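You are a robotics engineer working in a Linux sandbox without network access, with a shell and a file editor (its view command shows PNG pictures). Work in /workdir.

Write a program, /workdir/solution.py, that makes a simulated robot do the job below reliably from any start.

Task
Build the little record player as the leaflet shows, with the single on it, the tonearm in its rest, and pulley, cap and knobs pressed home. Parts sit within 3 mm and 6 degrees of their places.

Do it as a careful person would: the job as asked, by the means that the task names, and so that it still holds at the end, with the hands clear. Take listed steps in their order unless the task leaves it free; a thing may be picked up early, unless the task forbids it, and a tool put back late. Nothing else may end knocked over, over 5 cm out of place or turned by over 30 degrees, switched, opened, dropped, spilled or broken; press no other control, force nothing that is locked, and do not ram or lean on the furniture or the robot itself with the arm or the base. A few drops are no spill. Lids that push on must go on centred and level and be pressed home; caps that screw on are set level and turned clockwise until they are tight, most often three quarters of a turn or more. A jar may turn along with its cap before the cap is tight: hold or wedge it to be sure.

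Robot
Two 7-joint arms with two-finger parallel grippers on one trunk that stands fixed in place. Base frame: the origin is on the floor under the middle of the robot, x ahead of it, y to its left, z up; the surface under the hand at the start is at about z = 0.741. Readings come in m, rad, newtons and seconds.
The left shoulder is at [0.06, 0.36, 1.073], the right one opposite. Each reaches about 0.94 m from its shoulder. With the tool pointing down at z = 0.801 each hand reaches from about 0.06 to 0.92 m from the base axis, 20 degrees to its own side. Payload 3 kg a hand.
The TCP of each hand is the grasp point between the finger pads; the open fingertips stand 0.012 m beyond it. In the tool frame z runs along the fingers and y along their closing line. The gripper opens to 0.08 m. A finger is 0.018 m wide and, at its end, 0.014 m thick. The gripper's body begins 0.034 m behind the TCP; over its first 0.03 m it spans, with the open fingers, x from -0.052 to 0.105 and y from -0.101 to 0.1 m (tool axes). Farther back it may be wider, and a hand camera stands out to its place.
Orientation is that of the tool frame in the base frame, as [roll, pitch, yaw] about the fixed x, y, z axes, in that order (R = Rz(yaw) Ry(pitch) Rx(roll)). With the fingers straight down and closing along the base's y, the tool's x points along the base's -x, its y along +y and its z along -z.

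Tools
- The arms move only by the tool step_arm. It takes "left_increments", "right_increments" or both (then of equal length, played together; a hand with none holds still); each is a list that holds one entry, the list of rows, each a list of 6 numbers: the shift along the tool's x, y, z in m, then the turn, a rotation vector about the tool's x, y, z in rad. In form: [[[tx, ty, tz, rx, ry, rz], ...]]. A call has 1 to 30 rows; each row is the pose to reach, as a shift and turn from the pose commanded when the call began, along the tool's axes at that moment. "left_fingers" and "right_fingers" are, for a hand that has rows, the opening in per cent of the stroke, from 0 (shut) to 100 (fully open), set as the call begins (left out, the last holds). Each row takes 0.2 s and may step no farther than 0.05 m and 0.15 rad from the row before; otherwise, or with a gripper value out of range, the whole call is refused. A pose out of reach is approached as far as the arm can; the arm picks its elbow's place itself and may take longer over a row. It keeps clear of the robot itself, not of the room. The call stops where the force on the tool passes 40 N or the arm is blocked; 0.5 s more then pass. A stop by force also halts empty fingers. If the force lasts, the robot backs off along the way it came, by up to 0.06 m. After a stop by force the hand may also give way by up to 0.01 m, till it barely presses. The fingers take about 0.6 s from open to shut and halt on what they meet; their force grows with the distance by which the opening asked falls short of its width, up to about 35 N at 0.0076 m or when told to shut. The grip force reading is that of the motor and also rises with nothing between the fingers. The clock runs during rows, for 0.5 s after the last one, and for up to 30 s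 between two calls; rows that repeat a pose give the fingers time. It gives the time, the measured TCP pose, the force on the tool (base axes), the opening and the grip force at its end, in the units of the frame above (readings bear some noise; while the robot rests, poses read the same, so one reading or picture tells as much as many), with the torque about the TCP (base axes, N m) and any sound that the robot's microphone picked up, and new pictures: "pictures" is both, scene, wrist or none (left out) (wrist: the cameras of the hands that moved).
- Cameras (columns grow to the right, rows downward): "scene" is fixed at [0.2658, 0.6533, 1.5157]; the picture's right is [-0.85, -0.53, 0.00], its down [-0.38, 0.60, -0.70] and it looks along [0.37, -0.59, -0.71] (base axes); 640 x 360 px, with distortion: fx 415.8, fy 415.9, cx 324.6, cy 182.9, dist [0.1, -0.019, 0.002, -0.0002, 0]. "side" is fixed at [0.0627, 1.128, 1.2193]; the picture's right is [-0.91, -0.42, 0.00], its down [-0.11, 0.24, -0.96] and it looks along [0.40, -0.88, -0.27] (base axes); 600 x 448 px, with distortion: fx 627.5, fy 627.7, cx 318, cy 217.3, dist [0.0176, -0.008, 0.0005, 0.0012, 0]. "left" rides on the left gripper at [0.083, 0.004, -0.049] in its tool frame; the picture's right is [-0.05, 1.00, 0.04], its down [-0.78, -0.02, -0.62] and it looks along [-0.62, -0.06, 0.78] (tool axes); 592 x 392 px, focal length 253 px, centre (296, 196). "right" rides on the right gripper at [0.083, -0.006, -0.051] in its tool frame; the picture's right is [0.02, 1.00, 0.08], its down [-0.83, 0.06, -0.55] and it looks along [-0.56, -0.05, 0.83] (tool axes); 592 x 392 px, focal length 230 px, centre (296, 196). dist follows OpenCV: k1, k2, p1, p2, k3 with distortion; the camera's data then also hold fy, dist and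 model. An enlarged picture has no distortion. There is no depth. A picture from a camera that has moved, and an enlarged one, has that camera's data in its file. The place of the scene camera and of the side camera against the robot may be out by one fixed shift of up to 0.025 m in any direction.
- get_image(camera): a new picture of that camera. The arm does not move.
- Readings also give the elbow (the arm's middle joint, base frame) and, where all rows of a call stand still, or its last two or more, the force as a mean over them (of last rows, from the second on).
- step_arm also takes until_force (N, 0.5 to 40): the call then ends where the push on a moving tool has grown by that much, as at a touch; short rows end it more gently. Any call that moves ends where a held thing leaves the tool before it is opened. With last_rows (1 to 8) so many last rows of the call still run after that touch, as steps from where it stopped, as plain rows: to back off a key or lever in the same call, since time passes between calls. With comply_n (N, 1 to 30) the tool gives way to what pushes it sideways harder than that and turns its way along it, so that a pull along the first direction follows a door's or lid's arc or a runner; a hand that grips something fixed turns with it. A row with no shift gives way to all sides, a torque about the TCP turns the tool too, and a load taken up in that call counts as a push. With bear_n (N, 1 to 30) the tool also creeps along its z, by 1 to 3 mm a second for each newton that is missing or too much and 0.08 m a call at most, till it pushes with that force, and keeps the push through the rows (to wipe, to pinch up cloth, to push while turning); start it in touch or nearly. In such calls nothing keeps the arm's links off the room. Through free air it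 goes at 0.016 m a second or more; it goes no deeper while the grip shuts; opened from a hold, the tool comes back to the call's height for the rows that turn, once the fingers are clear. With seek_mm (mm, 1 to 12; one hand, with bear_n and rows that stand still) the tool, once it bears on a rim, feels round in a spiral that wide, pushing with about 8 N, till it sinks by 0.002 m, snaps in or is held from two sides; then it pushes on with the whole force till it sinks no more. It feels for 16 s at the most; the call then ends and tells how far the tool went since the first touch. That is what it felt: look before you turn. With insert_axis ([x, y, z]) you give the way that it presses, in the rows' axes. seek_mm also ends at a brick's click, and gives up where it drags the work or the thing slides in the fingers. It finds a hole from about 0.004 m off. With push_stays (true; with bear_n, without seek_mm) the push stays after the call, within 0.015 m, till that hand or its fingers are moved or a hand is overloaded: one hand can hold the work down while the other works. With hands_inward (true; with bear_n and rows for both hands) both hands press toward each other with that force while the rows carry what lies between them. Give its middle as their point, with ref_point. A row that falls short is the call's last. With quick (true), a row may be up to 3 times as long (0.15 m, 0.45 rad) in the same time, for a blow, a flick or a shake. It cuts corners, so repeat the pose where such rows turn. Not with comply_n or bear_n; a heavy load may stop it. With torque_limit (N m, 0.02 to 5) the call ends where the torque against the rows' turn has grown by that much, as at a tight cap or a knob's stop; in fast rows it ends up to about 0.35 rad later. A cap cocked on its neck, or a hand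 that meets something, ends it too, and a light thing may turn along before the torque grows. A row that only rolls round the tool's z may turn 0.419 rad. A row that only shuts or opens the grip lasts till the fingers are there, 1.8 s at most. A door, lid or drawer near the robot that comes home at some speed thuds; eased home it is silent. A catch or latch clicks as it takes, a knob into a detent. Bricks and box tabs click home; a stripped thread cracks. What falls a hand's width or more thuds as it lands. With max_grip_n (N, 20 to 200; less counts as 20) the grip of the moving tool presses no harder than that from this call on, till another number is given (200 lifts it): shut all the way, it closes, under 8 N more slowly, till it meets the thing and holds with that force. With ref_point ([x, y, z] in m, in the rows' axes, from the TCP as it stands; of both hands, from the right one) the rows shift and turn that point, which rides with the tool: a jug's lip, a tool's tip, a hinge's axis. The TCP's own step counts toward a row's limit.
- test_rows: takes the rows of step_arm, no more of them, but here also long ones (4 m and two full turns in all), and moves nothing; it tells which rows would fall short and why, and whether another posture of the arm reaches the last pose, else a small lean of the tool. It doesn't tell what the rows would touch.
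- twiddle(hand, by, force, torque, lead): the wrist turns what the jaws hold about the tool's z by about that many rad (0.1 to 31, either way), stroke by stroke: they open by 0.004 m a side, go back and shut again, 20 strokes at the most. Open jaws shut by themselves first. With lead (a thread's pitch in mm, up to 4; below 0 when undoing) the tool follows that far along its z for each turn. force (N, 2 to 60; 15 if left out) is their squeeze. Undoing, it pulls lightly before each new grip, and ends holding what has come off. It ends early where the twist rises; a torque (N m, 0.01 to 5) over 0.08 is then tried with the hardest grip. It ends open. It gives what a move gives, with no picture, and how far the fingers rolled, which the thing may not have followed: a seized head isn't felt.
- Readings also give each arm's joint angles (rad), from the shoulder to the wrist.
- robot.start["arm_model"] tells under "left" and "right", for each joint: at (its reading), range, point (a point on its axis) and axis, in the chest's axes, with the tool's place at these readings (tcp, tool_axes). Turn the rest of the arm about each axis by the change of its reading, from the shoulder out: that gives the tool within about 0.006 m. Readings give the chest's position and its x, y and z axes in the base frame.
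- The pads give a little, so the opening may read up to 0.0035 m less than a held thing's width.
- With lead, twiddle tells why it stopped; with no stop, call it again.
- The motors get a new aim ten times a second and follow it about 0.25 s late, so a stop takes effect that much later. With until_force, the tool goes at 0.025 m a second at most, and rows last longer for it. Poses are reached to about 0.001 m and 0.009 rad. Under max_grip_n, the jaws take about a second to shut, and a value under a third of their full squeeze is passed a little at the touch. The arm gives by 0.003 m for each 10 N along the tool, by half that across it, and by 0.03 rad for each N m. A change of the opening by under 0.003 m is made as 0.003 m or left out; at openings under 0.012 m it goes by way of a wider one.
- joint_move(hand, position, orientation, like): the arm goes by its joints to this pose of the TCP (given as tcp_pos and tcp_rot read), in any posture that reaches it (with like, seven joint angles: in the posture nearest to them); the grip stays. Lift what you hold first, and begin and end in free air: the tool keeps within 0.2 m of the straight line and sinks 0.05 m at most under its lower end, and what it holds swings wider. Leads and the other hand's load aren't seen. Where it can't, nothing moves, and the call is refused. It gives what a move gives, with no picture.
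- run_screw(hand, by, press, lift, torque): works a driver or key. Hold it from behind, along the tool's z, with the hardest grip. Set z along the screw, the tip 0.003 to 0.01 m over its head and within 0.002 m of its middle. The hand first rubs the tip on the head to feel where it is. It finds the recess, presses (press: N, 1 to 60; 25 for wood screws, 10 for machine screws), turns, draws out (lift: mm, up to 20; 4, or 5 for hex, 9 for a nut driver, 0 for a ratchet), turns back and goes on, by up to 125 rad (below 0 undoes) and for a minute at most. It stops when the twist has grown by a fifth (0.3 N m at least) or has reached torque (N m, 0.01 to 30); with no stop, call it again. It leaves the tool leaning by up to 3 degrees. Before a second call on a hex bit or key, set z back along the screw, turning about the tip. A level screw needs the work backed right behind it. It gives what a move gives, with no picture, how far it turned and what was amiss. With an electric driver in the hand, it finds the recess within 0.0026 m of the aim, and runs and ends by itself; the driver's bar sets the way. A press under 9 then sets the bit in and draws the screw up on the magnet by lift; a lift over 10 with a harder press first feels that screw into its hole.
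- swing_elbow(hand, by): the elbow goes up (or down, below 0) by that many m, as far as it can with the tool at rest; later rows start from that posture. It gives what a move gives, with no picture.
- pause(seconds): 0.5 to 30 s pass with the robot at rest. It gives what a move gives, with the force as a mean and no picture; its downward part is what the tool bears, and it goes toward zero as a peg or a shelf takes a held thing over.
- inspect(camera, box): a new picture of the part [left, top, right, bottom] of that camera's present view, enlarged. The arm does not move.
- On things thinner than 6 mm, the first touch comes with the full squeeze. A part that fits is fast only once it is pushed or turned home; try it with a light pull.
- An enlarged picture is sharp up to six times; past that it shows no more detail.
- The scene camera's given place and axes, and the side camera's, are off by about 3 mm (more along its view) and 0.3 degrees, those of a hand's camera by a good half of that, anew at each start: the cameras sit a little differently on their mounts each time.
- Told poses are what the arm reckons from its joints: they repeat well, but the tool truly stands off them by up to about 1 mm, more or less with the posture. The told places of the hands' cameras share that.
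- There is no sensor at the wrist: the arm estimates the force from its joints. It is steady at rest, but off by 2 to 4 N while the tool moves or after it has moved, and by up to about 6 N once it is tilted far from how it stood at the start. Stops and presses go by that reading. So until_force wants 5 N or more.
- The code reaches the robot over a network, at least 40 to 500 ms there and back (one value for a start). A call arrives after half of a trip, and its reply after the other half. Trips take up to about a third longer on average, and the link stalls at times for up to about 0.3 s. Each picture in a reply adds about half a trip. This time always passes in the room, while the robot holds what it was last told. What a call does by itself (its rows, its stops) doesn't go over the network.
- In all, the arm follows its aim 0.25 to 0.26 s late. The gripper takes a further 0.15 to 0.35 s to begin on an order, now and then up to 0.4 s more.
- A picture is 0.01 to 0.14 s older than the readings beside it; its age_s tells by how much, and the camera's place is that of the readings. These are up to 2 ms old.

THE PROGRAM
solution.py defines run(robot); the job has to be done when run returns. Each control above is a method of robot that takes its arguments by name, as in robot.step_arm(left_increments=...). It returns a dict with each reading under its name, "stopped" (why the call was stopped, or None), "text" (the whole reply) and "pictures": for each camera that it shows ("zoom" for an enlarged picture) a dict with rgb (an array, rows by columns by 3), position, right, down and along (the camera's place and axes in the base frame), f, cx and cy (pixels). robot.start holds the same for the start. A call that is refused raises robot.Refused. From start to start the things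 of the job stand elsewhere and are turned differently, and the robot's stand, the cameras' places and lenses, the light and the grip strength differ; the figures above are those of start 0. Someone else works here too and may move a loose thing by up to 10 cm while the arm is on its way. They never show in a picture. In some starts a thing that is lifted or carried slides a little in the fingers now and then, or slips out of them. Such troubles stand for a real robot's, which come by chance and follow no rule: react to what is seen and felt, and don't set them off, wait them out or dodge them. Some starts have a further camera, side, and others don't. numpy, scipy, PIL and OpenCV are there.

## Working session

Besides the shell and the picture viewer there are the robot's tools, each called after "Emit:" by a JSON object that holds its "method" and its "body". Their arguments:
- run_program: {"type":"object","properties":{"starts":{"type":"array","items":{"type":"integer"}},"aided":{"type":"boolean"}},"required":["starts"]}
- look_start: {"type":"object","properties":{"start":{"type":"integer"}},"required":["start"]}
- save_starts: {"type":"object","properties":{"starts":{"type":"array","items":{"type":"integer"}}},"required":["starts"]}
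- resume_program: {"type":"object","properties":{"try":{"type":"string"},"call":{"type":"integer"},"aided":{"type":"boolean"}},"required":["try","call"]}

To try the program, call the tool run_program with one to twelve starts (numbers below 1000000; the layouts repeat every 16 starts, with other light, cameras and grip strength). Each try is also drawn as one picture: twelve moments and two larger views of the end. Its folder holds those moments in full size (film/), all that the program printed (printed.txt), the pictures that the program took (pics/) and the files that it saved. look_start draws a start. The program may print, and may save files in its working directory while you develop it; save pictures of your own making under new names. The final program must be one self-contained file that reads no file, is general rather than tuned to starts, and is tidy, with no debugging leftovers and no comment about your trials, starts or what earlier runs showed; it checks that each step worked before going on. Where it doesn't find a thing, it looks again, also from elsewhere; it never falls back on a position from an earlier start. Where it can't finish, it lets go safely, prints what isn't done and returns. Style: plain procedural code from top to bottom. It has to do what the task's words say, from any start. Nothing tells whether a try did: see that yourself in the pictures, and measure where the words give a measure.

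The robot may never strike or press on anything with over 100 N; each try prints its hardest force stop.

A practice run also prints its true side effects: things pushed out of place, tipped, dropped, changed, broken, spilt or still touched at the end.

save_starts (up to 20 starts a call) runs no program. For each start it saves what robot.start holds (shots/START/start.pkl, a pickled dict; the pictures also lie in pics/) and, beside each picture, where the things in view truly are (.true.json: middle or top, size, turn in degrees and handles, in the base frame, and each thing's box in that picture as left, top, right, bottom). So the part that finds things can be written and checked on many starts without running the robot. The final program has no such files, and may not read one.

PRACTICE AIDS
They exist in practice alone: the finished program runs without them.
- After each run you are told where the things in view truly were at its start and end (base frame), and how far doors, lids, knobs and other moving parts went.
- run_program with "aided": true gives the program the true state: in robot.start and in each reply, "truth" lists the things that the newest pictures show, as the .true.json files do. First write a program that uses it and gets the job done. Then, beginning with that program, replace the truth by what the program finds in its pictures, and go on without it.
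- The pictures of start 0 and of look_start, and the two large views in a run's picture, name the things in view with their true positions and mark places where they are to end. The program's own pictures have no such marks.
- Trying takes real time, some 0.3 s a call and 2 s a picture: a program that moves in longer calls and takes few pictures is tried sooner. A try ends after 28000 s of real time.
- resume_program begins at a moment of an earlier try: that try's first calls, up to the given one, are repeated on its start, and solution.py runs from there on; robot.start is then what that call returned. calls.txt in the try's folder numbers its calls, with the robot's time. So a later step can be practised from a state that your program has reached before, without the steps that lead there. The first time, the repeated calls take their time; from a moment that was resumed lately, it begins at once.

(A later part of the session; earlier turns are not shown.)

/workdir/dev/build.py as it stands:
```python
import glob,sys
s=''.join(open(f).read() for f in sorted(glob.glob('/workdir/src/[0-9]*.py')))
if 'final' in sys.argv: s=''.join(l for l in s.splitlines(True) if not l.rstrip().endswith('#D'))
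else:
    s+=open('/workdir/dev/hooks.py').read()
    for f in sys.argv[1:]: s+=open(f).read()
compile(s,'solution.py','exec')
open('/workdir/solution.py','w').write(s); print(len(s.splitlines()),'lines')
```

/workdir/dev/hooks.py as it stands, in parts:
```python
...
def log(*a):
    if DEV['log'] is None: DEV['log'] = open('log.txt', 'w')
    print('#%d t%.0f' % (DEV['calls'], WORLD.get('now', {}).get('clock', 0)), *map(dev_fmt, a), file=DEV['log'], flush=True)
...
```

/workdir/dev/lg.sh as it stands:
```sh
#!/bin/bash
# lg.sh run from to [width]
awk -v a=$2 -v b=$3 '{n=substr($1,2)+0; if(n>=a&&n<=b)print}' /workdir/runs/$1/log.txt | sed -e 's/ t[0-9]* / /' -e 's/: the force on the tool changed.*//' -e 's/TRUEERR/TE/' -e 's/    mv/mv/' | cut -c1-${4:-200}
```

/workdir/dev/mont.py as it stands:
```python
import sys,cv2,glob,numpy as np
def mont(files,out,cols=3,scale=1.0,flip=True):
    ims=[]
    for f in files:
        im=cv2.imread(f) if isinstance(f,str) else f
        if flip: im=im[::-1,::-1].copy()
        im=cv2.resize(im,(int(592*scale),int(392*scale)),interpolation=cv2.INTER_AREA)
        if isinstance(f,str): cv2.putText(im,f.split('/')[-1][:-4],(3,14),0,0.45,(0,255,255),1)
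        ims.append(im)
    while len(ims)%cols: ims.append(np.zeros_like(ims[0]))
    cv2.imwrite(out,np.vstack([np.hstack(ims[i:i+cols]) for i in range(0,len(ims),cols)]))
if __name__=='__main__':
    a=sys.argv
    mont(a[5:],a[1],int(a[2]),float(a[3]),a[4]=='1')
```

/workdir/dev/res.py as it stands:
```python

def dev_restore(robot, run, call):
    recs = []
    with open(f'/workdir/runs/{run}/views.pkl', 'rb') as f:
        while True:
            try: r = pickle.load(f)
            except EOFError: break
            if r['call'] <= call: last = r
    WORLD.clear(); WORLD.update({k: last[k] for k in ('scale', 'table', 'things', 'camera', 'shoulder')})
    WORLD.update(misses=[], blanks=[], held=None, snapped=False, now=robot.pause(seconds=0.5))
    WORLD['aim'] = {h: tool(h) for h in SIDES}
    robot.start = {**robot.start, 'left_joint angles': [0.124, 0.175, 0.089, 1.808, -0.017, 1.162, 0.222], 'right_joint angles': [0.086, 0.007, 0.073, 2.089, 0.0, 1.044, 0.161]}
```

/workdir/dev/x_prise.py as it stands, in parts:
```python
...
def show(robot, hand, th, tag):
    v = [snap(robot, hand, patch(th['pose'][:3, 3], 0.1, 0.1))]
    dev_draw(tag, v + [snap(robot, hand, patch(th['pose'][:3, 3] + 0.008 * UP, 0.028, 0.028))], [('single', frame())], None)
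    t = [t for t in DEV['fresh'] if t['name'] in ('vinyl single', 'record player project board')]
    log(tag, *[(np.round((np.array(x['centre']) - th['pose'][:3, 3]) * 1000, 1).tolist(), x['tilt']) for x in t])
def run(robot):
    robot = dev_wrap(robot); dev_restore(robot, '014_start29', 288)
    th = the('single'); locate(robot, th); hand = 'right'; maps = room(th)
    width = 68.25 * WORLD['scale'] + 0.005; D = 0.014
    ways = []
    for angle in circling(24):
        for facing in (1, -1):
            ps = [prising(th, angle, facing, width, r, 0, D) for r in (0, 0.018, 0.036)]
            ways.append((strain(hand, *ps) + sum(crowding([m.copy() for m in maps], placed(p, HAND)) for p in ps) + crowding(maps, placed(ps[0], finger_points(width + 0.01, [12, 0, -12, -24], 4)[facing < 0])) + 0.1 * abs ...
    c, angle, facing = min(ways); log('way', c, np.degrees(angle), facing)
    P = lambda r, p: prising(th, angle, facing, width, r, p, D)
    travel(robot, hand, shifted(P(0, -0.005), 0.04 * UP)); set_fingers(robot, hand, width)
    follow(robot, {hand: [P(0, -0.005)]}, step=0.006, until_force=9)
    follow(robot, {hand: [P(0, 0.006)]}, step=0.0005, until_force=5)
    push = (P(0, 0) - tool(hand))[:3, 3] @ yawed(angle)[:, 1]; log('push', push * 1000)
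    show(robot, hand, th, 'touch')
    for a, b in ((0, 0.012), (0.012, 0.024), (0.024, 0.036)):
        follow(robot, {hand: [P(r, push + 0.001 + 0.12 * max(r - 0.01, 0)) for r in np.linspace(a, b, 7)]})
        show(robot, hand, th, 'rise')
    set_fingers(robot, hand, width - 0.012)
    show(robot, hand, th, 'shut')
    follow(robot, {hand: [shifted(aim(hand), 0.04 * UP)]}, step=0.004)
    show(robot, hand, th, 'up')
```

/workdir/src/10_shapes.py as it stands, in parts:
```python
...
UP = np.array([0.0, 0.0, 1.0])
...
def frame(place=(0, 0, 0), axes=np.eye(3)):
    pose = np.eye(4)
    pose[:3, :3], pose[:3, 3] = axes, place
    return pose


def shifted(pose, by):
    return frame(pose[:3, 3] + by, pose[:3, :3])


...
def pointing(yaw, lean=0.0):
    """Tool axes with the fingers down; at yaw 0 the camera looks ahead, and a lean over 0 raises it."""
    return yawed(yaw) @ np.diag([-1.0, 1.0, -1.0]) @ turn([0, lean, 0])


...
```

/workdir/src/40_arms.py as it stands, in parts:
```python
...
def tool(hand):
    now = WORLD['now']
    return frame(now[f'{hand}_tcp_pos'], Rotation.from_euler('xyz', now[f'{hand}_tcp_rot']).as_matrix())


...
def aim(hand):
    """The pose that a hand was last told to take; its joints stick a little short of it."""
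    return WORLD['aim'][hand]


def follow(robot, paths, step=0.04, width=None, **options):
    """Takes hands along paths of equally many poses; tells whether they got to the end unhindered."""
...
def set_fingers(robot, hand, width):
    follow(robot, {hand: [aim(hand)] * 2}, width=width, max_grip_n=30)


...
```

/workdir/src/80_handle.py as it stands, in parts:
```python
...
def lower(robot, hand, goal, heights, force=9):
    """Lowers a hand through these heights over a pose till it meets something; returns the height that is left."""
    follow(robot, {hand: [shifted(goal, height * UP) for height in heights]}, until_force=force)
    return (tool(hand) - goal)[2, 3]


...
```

Emit:
{"method": "resume_program", "body": {"try": "014_start29", "call": 288, "aided": true}}

```text
start 29: the program ran to its end; ended at 687 s after 26 calls; force stops 0; side effects: none; picture: runs/015_start29/film.png
truly, at the start (base frame, m): record player plinth middle [0.737, 0.017, 0.802], turned -88.0 degrees; idler wheel middle [0.66, 0.233, 0.757], turned 91.0 degrees; white bearing ring middle [0.556, 0.245, 0.756], turned 47.0 degrees; spoked platter middle [0.775, 0.329, 0.76], turned 79.0 degrees; yellow single adaptor middle [0.551, 0.157, 0.759], turned -16.0 degrees; vinyl single middle [0.75, -0.3, 0.788], turned -109.0 degrees; arm pillar middle [0.656, -0.191, 0.767], turned 89.0 degrees; red arm rest middle [0.531, -0.046, 0.772], turned 34.0 degrees; tonearm middle [0.564, 0.006, 0.776], turned -178.0 degrees; brass counterweight middle [0.65, -0.299, 0.759], turned -75.0 degrees; motor pulley middle [0.643, 0.287, 0.759], turned -138.0 degrees; steel pivot cap middle [0.546, -0.232, 0.76], turned -147.0 degrees; cream knob middle [0.84, -0.242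, 0.76], turned -69.0 degrees; cream knob middle [0.69, -0.375, 0.76], turned 71.0 degrees; record player project board middle [0.689, -0.011, 0.768], turned -88.0 degrees
truly, at the end (base frame, m): record player plinth middle [0.737, 0.017, 0.802], turned -88.0 degrees; idler wheel middle [0.81, -0.012, 0.811], turned 93.0 degrees; white bearing ring middle [0.736, 0.057, 0.801], turned 49.0 degrees; spoked platter middle [0.735, 0.057, 0.813], turned 76.0 degrees; yellow single adaptor middle [0.735, 0.057, 0.828], turned -14.0 degrees; vinyl single middle [0.754, -0.307, 0.792], turned -106.0 degrees; arm pillar middle [0.656, -0.191, 0.767], turned 89.0 degrees; red arm rest middle [0.531, -0.046, 0.772], turned 34.0 degrees; tonearm middle [0.564, 0.006, 0.776], turned -178.0 degrees; brass counterweight middle [0.65, -0.299, 0.759], turned -75.0 degrees; motor pulley middle [0.813, -0.034, 0.811], turned 118.0 degrees; steel pivot cap middle [0.546, -0.232, 0.76], turned -147.0 degrees; cream knob middle [0.84, -0.242, 0.76], turned -69.0 degrees; cream knob middle [0.69, -0.375, 0.76], turned 71.0 degrees; record player project board middle [0.689, -0.011, 0.768], turned -88.0 degrees; duster middle [0.88, -0.555, 0.757], its own corners [[0.822, -0.536, 0.754], [0.83, -0.617, 0.743], [0.959, -0.488, 0.743], [0.905, -0.417, 0.745]], 32% lying open
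```

```bash
cd /workdir; dev/lg.sh 015_start29 5 40 130 | sed 's/ q .*//' | tail -17; python dev/mont.py /tmp/m.png 3 0.75 1 $(ls runs/015_start29/o*single1.jpg | tail -6)
```

```text
#5 way 0 0 1
#6mv r <751.2 -242.0 838.0 y-0 t163.4> err [0.1 0.77 0.25] F [1 1 3.4] w80.0 g0
#7mv r <751.0 -242.1 838.0 y-0 t163.4> err [-0.12 0.55 0.21] F [0.9 1 3.1] w73.0 g0
#8mv r <751.0 -242.2 797.8 y-0 t163.4> err [-0.1 0.57 0.05] F [0.9 0.2 1.8] w73.0 g0
#9mv r <751.1 -249.3 798.5 y-0 t163.5> err [-0 4.47 0.75] F [1.1 2.8 -1] w73.3 g0 stopped in row 20 (right hand)
#9 push 1.53
#11 touch ([1.9, -1.4, -1.2], 0) ([-62.1, 288.6, -21.2], 0)
#12mv r <750.5 -252.4 803.7 y0 t172.9> err [-0.6 -0.32 0.02] F [0.1 0.5 -1.3] w73.2 g1
#14 rise ([1.9, -3.4, 2.8], 5) ([-62.1, 288.6, -21.2], 0)
#15mv r <751.2 -256.2 810.1 y-0 t178.2> err [0.1 -0.87 0.19] F [0 1.3 1.3] w73.0 g0
#17 rise ([2.9, -6.4, 2.8], 10) ([-62.1, 288.6, -21.2], 0)
#18mv r <751.2 -259.7 816.7 y-0 t170.5> err [0.1 -0.55 -0.23] F [0.7 0.6 2] w73.0 g0
#20 rise ([2.9, -7.4, 2.8], 10) ([-62.1, 288.6, -21.2], 0)
#21mv r <751.3 -259.8 817.4 y-0 t170.5> err [0.18 -0.57 0.5] F [0.5 0.5 2] w61.0 g0
#23 shut ([2.9, -7.4, 2.8], 10) ([-62.1, 288.6, -21.2], 0)
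#24mv r <751.5 -259.7 856.7 y-0 t170.5> err [0.36 -0.38 -0.27] F [-0.9 0.1 2.8] w61.0 g0
#26 up ([2.9, -7.4, 2.8], 10) ([-62.1, 288.6, -21.2], 0)
```

View /tmp/m.png

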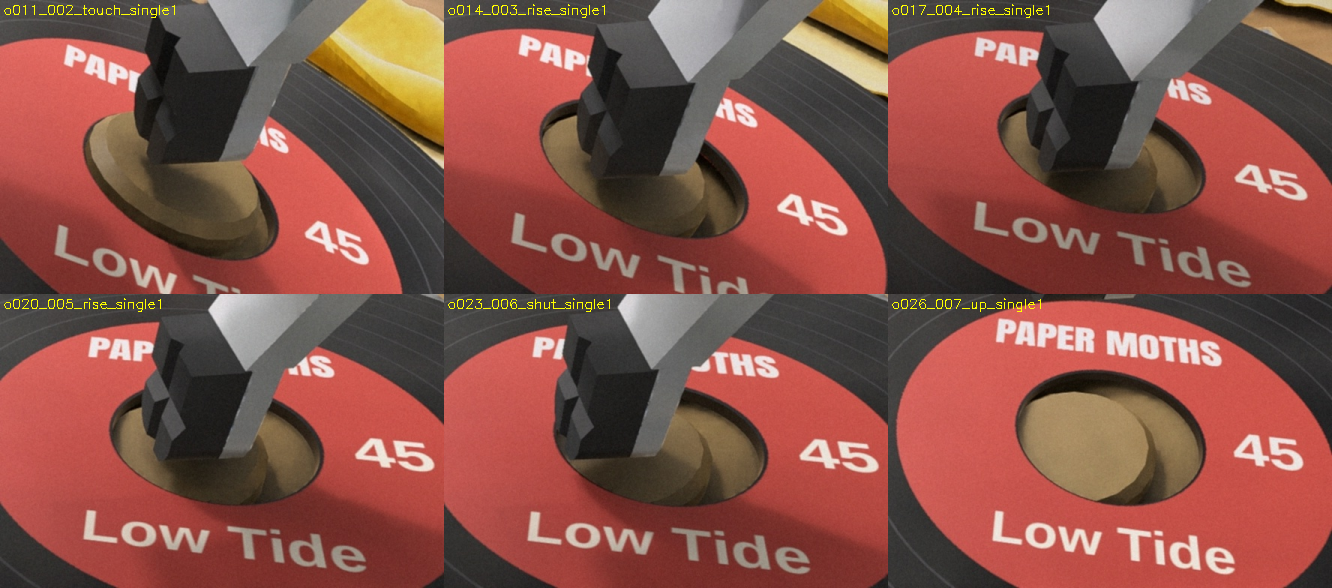

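```bash
cd /workdir; python - <<'EOF'
s=open('dev/x_prise.py').read()
i=s.index("    for a, b in ((0, 0.012)")
s=s[:i]+'''    follow(robot, {hand: [P(r, push + np.interp(r, (0, 0.012, 0.023), (0.001, 0.0015, 0.007))) for r in np.linspace(0, 0.023, 16)]})
    show(robot, hand, th, 'rise')
    g = aim(hand); left = lower(robot, hand, g, -np.arange(0, 0.005, 0.0003), 5); log('left', left * 1000, 'tip over disc', (tool(hand) - th['pose'])[2, 3] * 1000 - 12)
    show(robot, hand, th, 'down')
    set_fingers(robot, hand, 0)
    show(robot, hand, th, 'shut')
    follow(robot, {hand: [shifted(aim(hand), 0.04 * UP)]}, step=0.004)
    show(robot, hand, th, 'up')
    follow(robot, {hand: [shifted(aim(hand), 0.06 * UP), frame(aim(hand)[:3, 3] + [-0.1, 0.1, 0.06], pointing(1.0))]})
    robot.pause(seconds=20)
    th['pose'] = shifted(tool(hand) @ frame([0, -0.053, 0.02]), 0)
    show(robot, hand, th, 'moved')
'''
s=s.replace("D = 0.014","D = 0.015")
open('dev/x_prise.py','w').write(s)
EOF
python dev/build.py dev/res.py dev/x_prise.py
```

```text
1678 lines
```

Emit:
{"method": "resume_program", "body": {"try": "014_start29", "call": 288, "aided": true}}

```text
start 29: the program ran to its end; ended at 712 s after 27 calls; force stops 0; side effects: wj deck single is still touched; picture: runs/016_start29/film.png
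truly, at the start (base frame, m): record player plinth middle [0.737, 0.017, 0.802], turned -88.0 degrees; idler wheel middle [0.66, 0.233, 0.757], turned 91.0 degrees; white bearing ring middle [0.556, 0.245, 0.756], turned 47.0 degrees; spoked platter middle [0.775, 0.329, 0.76], turned 79.0 degrees; yellow single adaptor middle [0.551, 0.157, 0.759], turned -16.0 degrees; vinyl single middle [0.75, -0.3, 0.788], turned -109.0 degrees; arm pillar middle [0.656, -0.191, 0.767], turned 89.0 degrees; red arm rest middle [0.531, -0.046, 0.772], turned 34.0 degrees; tonearm middle [0.564, 0.006, 0.776], turned -178.0 degrees; brass counterweight middle [0.65, -0.299, 0.759], turned -75.0 degrees; motor pulley middle [0.643, 0.287, 0.759], turned -138.0 degrees; steel pivot cap middle [0.546, -0.232, 0.76], turned -147.0 degrees; cream knob middle [0.84, -0.242, 0.76], turned -69.0 degrees; cream knob middle [0.69, -0.375, 0.76], turned 71.0 degrees; record player project board middle [0.689, -0.011, 0.768], turned -88.0 degrees
truly, at the end (base frame, m): record player plinth middle [0.737, 0.017, 0.802], turned -88.0 degrees; idler wheel middle [0.81, -0.012, 0.811], turned 93.0 degrees; spoked platter middle [0.735, 0.057, 0.813], turned 76.0 degrees; yellow single adaptor middle [0.735, 0.057, 0.828], turned -14.0 degrees; vinyl single middle [0.694, -0.188, 0.893], turned -51.0 degrees; arm pillar middle [0.656, -0.191, 0.767], turned 89.0 degrees; red arm rest middle [0.531, -0.046, 0.772], turned 34.0 degrees; tonearm middle [0.564, 0.006, 0.776], turned -178.0 degrees; brass counterweight middle [0.65, -0.299, 0.759], turned -75.0 degrees; motor pulley middle [0.813, -0.034, 0.811], turned 118.0 degrees; steel pivot cap middle [0.546, -0.232, 0.76], turned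 -147.0 degrees; cream knob middle [0.84, -0.242, 0.76], turned -69.0 degrees; cream knob middle [0.69, -0.375, 0.76], turned 71.0 degrees; record player project board middle [0.689, -0.011, 0.768], turned -88.0 degrees; record player leaflet middle [0.988, 0.128, 0.866], turned -96.0 degrees
```

```bash
cd /workdir; r=$(ls runs | tail -1); dev/lg.sh $r 9 40 130 | sed 's/ q .*//' | tail -17; python dev/mont.py /tmp/m.png 3 0.7 1 $(ls runs/$r/o*single1.jpg | tail -5) $(ls runs/$r/o*single0.jpg | tail -1)
```

```text
#9mv r <751.1 -249.3 798.0 y-0 t162.6> err [-0.03 4.82 0.79] F [0.6 2.1 -1.1] w73.2 g0 stopped in row 18 (right hand)
#9 push 1.18
#11 touch ([0.9, -1.2, -1.1], 0) ([-62.1, 288.8, -21.1], 0)
#12mv r <751.2 -259.6 809.0 y-0 t179.5> err [0.07 -0.28 0.35] F [0.1 -0.7 1.4] w73.0 g0
#14 rise ([2.9, -9.2, 2.9], 11) ([-62.1, 288.8, -21.1], 0)
#15mv r <751.4 -259.3 806.3 y-0 t179.8> err [0.26 0.06 2.39] F [1 -0.4 2.2] w73.0 g0 stopped in row 15 (right hand)
#15 left -2.41 tip over disc 5.23
#17 down ([2.9, -9.2, 2.9], 11) ([-62.1, 288.8, -21.1], 0)
#18mv r <751.7 -259.3 806.5 y0 t179.5> err [0.3 0 0.2] F [0.8 1.3 1.9] w67.8 g24
#20 shut ([-0.1, -11.2, 2.9], 11) ([-62.1, 288.8, -21.1], 0)
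#21mv r <751.2 -259.6 845.9 y0 t179.5> err [-0.24 -0.3 -0.43] F [-1.2 0.1 0.5] w67.8 g24
#23 up ([-0.1, -11.2, 41.9], 11) ([-62.1, 288.8, -21.1], 0)
#24mv r <651.1 -161.1 906.8 y57 t179.3> err [-0.31 -1.75 0.53] F [1 1.6 1] w67.8 g24
#27 moved ([-1.7, 1.5, 6.6], 11) ([-6.7, 178.5, -118.4], 0)
```

View /tmp/m.png

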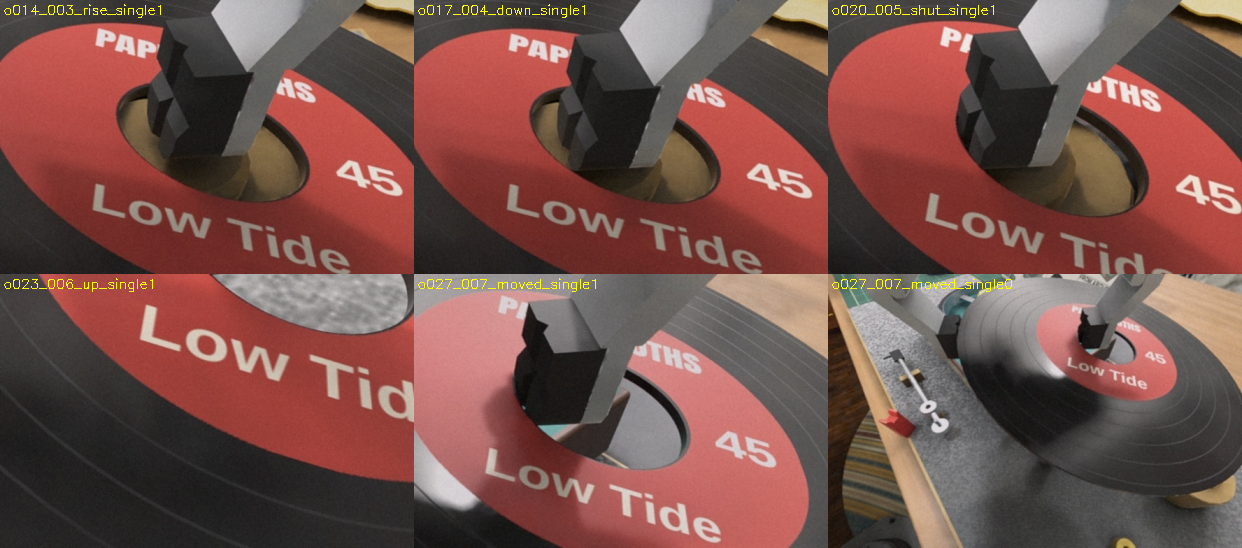

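```bash
cd /workdir; python dev/ev.py 014 30 | sed 's/#[0-9]* UNTANGLE [a-z]* [a-z]* \[[^;]*;//g; s/#[0-9]* held single[^;]*;//g' | cut -c1-900; sed -n '/^def drawn/,/^def fit/p' src/30_vision.py
```

```text
* start12 #707 snaps 4 sing6 tone3 | cal1.42; #46 SEARCH  6 0 ['ring',; #149 SEARCH  6 1 ['knob'];  first#194; #224 held pulley 0.76 [-1.6 0.8 1.5] [0 3 0] TE[0.3 -0.8 -0.6];  #283 held idler 0.80 [0.0 0.1 1.8] [1 2 0] TE[-0.8 0.1 -0.4]; #286 MET idler at 11.6 rise; #288 STOP it sank and bears again, or is held from; #288 SEEK idler [-0.95 0.28 0;     #471 held rest 0.84 [-2.6 0.5 1.8] [0 0 1] TE[1.2 -0.1 -0.4];  #545 held tonearm 0.72 [1.5 0.1 -1.6] [-2 1 0] TE[-1.3 0.5 2.3]; #548 MET tonearm at 22.4 rise; #550 STOP it sank and bears again, or is held from; #550 SEEK tonearm [-0.55 0.08 0; #567 pre cap 0.346 [-0.78 0.11 0]; #572 held cap 0.83 [-1.7 0.7 -1.0] [0 -20 0] TE[-0.3 0.2 0.5]; #577 MET cap at 6.49 rise; #607 held weight 0.90 [-0.6 0.7 -0.8] [0 -4 0] TE[-0.0 -0.1 0.3]; #635 plinth knob 0.71 [2.06 1.9 -0.07]
* start16 #584 snaps 4 ring3 | cal2.25; #47 SEARCH  6 0 ['ring',; first#136; #144 STOP the held thing left the tool; the comman; #144 MISS ring left goal <62;  #148 LOST ring <621.8 -5.0 8; #160 SEARCH ring 1 0 ['ring']; #178 held ring 0.76 [-0.1 -0.1 -0.4] [0 0 6] TE[-0.1 -0.5 -0.5]; #202 held pulley 0.81 [-2.1 -0.4 1.9] [0 3 0] TE[0.3 0.6 -0.4];  #288 MET platter at 27 rise 29; #312 MET adaptor at 11.9 rise; #407 held tonearm 0.66 [1.2 -0.4 -1.4] [-2 1 0] TE[0.1 -1.9 0.9]; #409 held tonearm 0.67 [-0.4 -0.2 -0.0] [0 3 0] TE[0.7 -0.2 0.4]; #557 STRAIGHTEN knob 2.25 left <60
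* start19 #487 snaps 1 sing9 | cal2.93; #46 SEARCH  6 0 ['ring',; first#139; #169 held pulley 0.68 [-0.4 -0.1 -0.1] [0 -3 0] TE[-0.2 -0.2 -1.0]; #194 MET pulley at 9.51 rise; #196 STOP it sank and bears again, or is held from; #196 SEEK pulley [-0.21 0.12 1;         #477 held single 0.11 [-4.2 2.2 0.4] [0 0 0] TE[-3.9 2.0 54.9]
* start21 #477 snaps 1 pull5 sing9 | cal1.93; #40 SEARCH  6 0 ['ring',; first#129;      #412 MISS single left goal <54;     #469 UNTANGLE single left [1.464,
* start23 #551 snaps 4 pull5 | cal1.28; #47 SEARCH  6 0 ['ring',; first#136; #393 held tonearm 0.70 [1.3 -1.0 -1.9] [0 1 0] TE[-0.2 -1.1 1.5]
* start25 #559 snaps 4 pull5 | cal1.14; #46 SEARCH  6 0 ['ring',; first#135; #341 MET rest at 5.87 rise; #532 STRAIGHTEN knob 2.25 left <60
* start26 #650 snaps 4 pull6 plat3 | cal2.19; #46 SEARCH  6 0 ['ring',; #146 SEARCH  6 1 ['cap'];   first#194; #227 STOP the held thing left the tool; the comman; #227 LOST pulley <434.4 222.8; #239 SEARCH pulley 1 0 ['pulley'; #356 STOP the held thing left the tool; the comman; #356 LOST platter <547.1 60.2 8; #448 held rest 0.80 [-1.0 -0.1 1.8] [0 0 0] TE[-0.9 -0.5 -0.4]; #496 held tonearm 0.67 [1.0 -0.9 -1.0] [0 1 0] TE[-0.9 -1.2 1.3]; #638 UNTANGLE knob right [-0.78,
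* start27 #564 snaps 4 idle3 | cal1.25; #47 SEARCH  6 0 ['ring',; first#146; #200 MET pulley at 9.01 rise; #230 STOP the held thing left the tool; the comman; #230 LOST idler <635.7 6.8 85; #242 SEARCH idler 1 0 ['idler']; #262 MET idler at 11.7 rise; #264 STOP it sank and bears again, or is held from; #264 SEEK idler [-1.51 -1.2 0; #408 held tonearm 0.78 [-0.7 -0.9 1.2] [-1 1 0] TE[1.2 -0.4 -0.0]; #426 pre cap 0.348 [0.07 1.07 0]; #431 held cap 0.74 [-1.4 -0.2 -1.4] [0 -22 0] TE[-0.1 0.3 -0.1]
* start29 #325 snaps 1 sing9 | cal1.58; #37 SEARCH  6 0 ['ring',; first#128; #183 MET pulley at 9.83 rise; #185 STOP it sank and bears again, or is held from; #185 SEEK pulley [-0.08 -0.11; #194 MISS pulley right goal <8;  #226 MET idler at 14.5 rise; #228 STOP it sank and bears again, or is held from; #228 SEEK idler [-0.3 0.65 1.
* start30 #580 snaps 4  | cal1.73; #46 SEARCH  6 0 ['ring',; #146 SEARCH  6 1 ['weight'; first#189; #279 MET idler at 11.3 rise;  #377 held rest 0.94 [-1.2 -0.2 1.1] [0 0 1] TE[0.6 0.7 -0.2]; #506 held knob 0.73 [-0.0 -0.0 -0.4] [-2 -3 0] TE[-0.7 0.3 0.4]
* start31 #325 snaps 1 sing9 | cal1.31; #41 SEARCH  6 0 ['ring',; first#132; #185 MET pulley at 9.04 rise; #194 MISS pulley left goal <80;  #203 MISS pulley left goal <73; #203 UNTANGLE pulley left [0.438,
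def drawn(view, kind, pose, heights):
    """A thing's visible outline: the points in its frame, and their spots and normals in the picture."""
    points, tangents = outline(kind, pose, view['pose'][:3, 3])
    seen = in_sight(view, placed(pose, points), heights)
    spots = project(view, placed(pose, points[seen]))
    ways = unit(project(view, placed(pose, points[seen] + 1e-4 * tangents[seen])) - spots)
    return points[seen], spots, ways[:, ::-1] * [-1, 1], seen.mean()


def edge_field(image):
    """Each pixel's edge direction as a doubled angle, with a length from 0 (plain) to 1 (a clear edge)."""
    dx, dy = (cv2.Scharr(image, cv2.CV_32F, *order, scale=1 / 32) for order in ((1, 0), (0, 1)))
    xx, xy, yy = (np.einsum('ijk,ijk->ij', a, b) for a, b in ((dx, dx), (dx, dy), (dy, dy)))
    grain = np.float32(2 + 4 * np.percentile((xx + yy)[::4, ::4], 40))
    return np.dstack([xx - yy, 2 * xy]) / (0.85 * (xx + yy) + 0.3 * cv2.GaussianBlur(xx + yy, (0, 0), 2.5) + grain)[..., None]


def agreement(kind, pose, views, heights=None):
    """How well the pictures show this outline, from about 0 (by chance) to 1."""
    total, weight = 0.0, 0.0
    for view in views:
        _, spots, normals, share = drawn(view, kind, pose, heights)
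        if len(spots) > 3:
            doubled = np.c_[normals[:, 0] ** 2 - normals[:, 1] ** 2, 2 * normals[:, 0] * normals[:, 1]]
            total += share * (sample(view['edges'], spots) * doubled).sum(1).mean()
            weight += share
    return total / max(weight, 0.03 if kind in ('board', 'plinth') else 0.2 * len(views))


def nearest_edges(view, spots, normals, width):
    """For each spot, the clearest edge within width pixels along its normal, and how clear that is."""
    step = max(0.5, width / 12)
    sigma = max(0.8, 1.2 * step)
    offsets = np.arange(-np.ceil(width / step) - 2, np.ceil(width / step) + 2.1) * step
    beside = np.array([-1.8, 0, 1.8])[:, None, None] * sigma * (normals[:, ::-1] * [1, -1])[:, None, None]
    profile = sample(blurred(view, sigma), spots[:, None, None] + offsets[:, None] * normals[:, None, None] + beside)
    profile = profile.mean(1)
    slope = np.linalg.norm(profile[:, 2:] - profile[:, :-2], axis=2) / (2 * step) * np.hypot(sigma, 0.7)
    before, here, after = slope[:, :-2], slope[:, 1:-1], slope[:, 2:]
    clear = here ** 2 / (here ** 2 + 25) * np.sqrt(here / (here.max(1, keepdims=True) + 1e-6))
    clear *= (here >= before) & (here > after)
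    best = np.arange(len(spots)), (clear * np.exp(-1.5 * (offsets[2:-2] / width) ** 2)).argmax(1)
    fraction = np.clip(0.5 * (after - before)[best] / np.maximum((2 * here - before - after)[best], 1e-6), -1, 1)
    return spots + (offsets[2:-2][best[1]] + step * fraction)[:, None] * normals, clear[best]


def fit(kind, pose, views, reach, play, heights=None):
```

```bash
cd /workdir; for s in 16 25 23 30; do grep -B1 -E "REVIEW rest" runs/014_start$s/log.txt | grep -v "^--" | cut -c1-140; done; for s in 12 27; do grep -E "identify <[^>]*> cap" runs/014_start$s/log.txt | cut -c1-140; done;  grep -h -B1 MISS runs/014_start{29,31}/log.txt | sed 's/approached as far as the arm can//' | cut -c1-330; python dev/mont.py /tmp/m.png 4 0.6 1 $(ls runs/014_start12/o56*id_cap* runs/014_start27/o42*id_cap* runs/014_start16/o557*id_rest* runs/014_start25/o532*id_rest*)
```

```text
#557 t1284 identify <600.3 -142.4 816.6 y-91 t0.5> rest0.38 rest0.38 rest0.28 TRUEERR [-0.7 -0.4 4.6] tilt 0
#557 t1284 REVIEW rest inf inf inf
#571 t1329 identify <600.3 -143.2 811.9 y-90 t0.5> rest0.84 rest0.84 rest0.57 TRUEERR [-0.7 -0.2 -0.1] tilt 0
#571 t1329 REVIEW rest 0.243 -0.26 0.506
#532 t1048 identify <605.9 -58.0 812.4 y-97 t179.4> rest0.47 rest0.45 rest0.45 TRUEERR [-0.1 0 0.4] tilt 0
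#532 t1048 REVIEW rest 0.843 0.113 179
#546 t1088 identify <606.1 -58.7 812.0 y85 t0.2> rest0.72 rest0.72 rest0.48 TRUEERR [0.1 -0.7 -0] tilt 0
#546 t1088 REVIEW rest 0.396 -0.326 0.446
#542 t1034 identify <580.3 -10.8 802.2 y79 t0.2> rest0.75 rest0.75 rest0.48 TRUEERR [0.3 0.2 0.2] tilt 0
#542 t1034 REVIEW rest 0.898 -0.268 0.454
#571 t1278 identify <548.6 -34.5 801.1 y-80 t0.2> rest0.79 rest0.79 rest0.58 TRUEERR [-0.4 0.5 0.1] tilt 0
#571 t1278 REVIEW rest 0.149 0.148 0.192
#122 t264 identify <353.5 -340.5 757.6 y-134 t17.8> cap0.47 cap0.47 idle0.40 cap0.18 weig0.17 TRUEERR [0.5 2.5 -0.4] tilt 0
#139 t300 identify <583.3 195.5 748.9 y141 t92.7> cap0.29 ring0.24 pill0.20 pill0.20 weig0.17 TRUEERR [230 538 -9.1] tilt 0
#144 t315 identify <467.5 -61.5 800.2 y179 t92.8> cap0.27 idle0.27 ring0.24 cap0.19 idle0.13 TRUEERR [114 282 42.2] tilt 0
#185 t401 identify <350.2 -342.8 758.0 y0 t19.9> cap0.46 cap0.44 idle0.29 idle0.20 pull0.20 TRUEERR [-2.8 0.2 0] tilt 0
#563 t1179 identify <354.3 -344.1 758.1 y135 t19.4> cap0.46 cap0.44 cap0.22 TRUEERR [1.3 -1.1 0.1] tilt 0
#586 t1230 identify <628.9 -151.0 846.0 y0 t0.5> cap0.56 cap0.40 cap0.31 TRUEERR [-0.1 -0 -1] tilt 0
#596 t1246 identify <628.5 -151.5 845.7 y0 t0.4> cap0.54 cap0.33 cap0.32 TRUEERR [-0.5 -0.5 -0.3] tilt 0
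#133 t300 identify <522.6 -309.3 749.2 y0 t0.4> cap0.71 cap0.52 cap0.38 pull0.17 knob0.16 TRUEERR [0.6 -0.3 -0.8] tilt 0
#424 t809 identify <523.9 -311.6 749.0 y134 t21.3> cap0.49 cap0.42 cap0.24 TRUEERR [0.9 -2.6 -1] tilt 0
#443 t844 identify <712.6 -130.2 838.5 y-0 t0.2> cap0.84 cap0.79 cap0.48 TRUEERR [-0.4 -1.2 -0.5] tilt 0
#453 t861 identify <712.2 -129.7 837.7 y0 t0.4> cap0.82 cap0.67 cap0.47 TRUEERR [0.2 -0.7 -0.3] tilt 0
#194 t466    mv r <776.4 9.1 891.6 y117 t168.4> err [-40.7 42.1 5.78] F [0.3 -0.4 3] w79.6 g0 right hand out of reach, : row 12 (row 12: the arm is stretched; short by 0.003 m and 0.087 rad) q 0.5 1.3 0.1 0.5 -0.3 1.4 -1.5
#194 t466 MISS right goal <817.1 -33.0 885.8 y15 t171.4> at <776.4 9.1 891.6 y117 t168.4> spare 0.0118 [0.49, 1.288, 0.124, 0.461, -0.325, 1.414, -1.468]
--
#194 t470    mv l <759.6 -47.3 888.5 y-125 t166.9> err [-42.5 -43.4 12] F [0.3 1.1 0.2] w80.0 g0 left hand out of reach, : row 11 (row 11: the arm is stretched; short by 0.004 m and 0.105 rad) q 0.5 1.3 0.2 0.4 -0.5 1.4 -1.5
#194 t470 MISS left goal <802.1 -3.9 876.5 y-15 t171.4> at <759.6 -47.3 888.5 y-125 t166.9> spare 0.0098 [0.52, 1.321, 0.246, 0.422, -0.473, 1.414, -1.518]
--
#203 t496    mv l <789.9 -12.8 878.7 y-40 t176.5> err [50.5 53.6 -16.1] F [0.4 -0.3 0.2] w0.0 g20 left hand out of reach, : row 6 (row 6: the arm is stretched; short by 0.003 m and 0.105 rad) q 0.4 1.3 0.1 0.5 -0.1 1.3 -0.2
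#203 t496 MISS left goal <739.4 -66.4 894.8 y-180 t155.9> at <789.9 -12.8 878.7 y-40 t176.5> spare 0.0696 [0.438, 1.311, 0.115, 0.463, -0.099, 1.312, -0.206]
```

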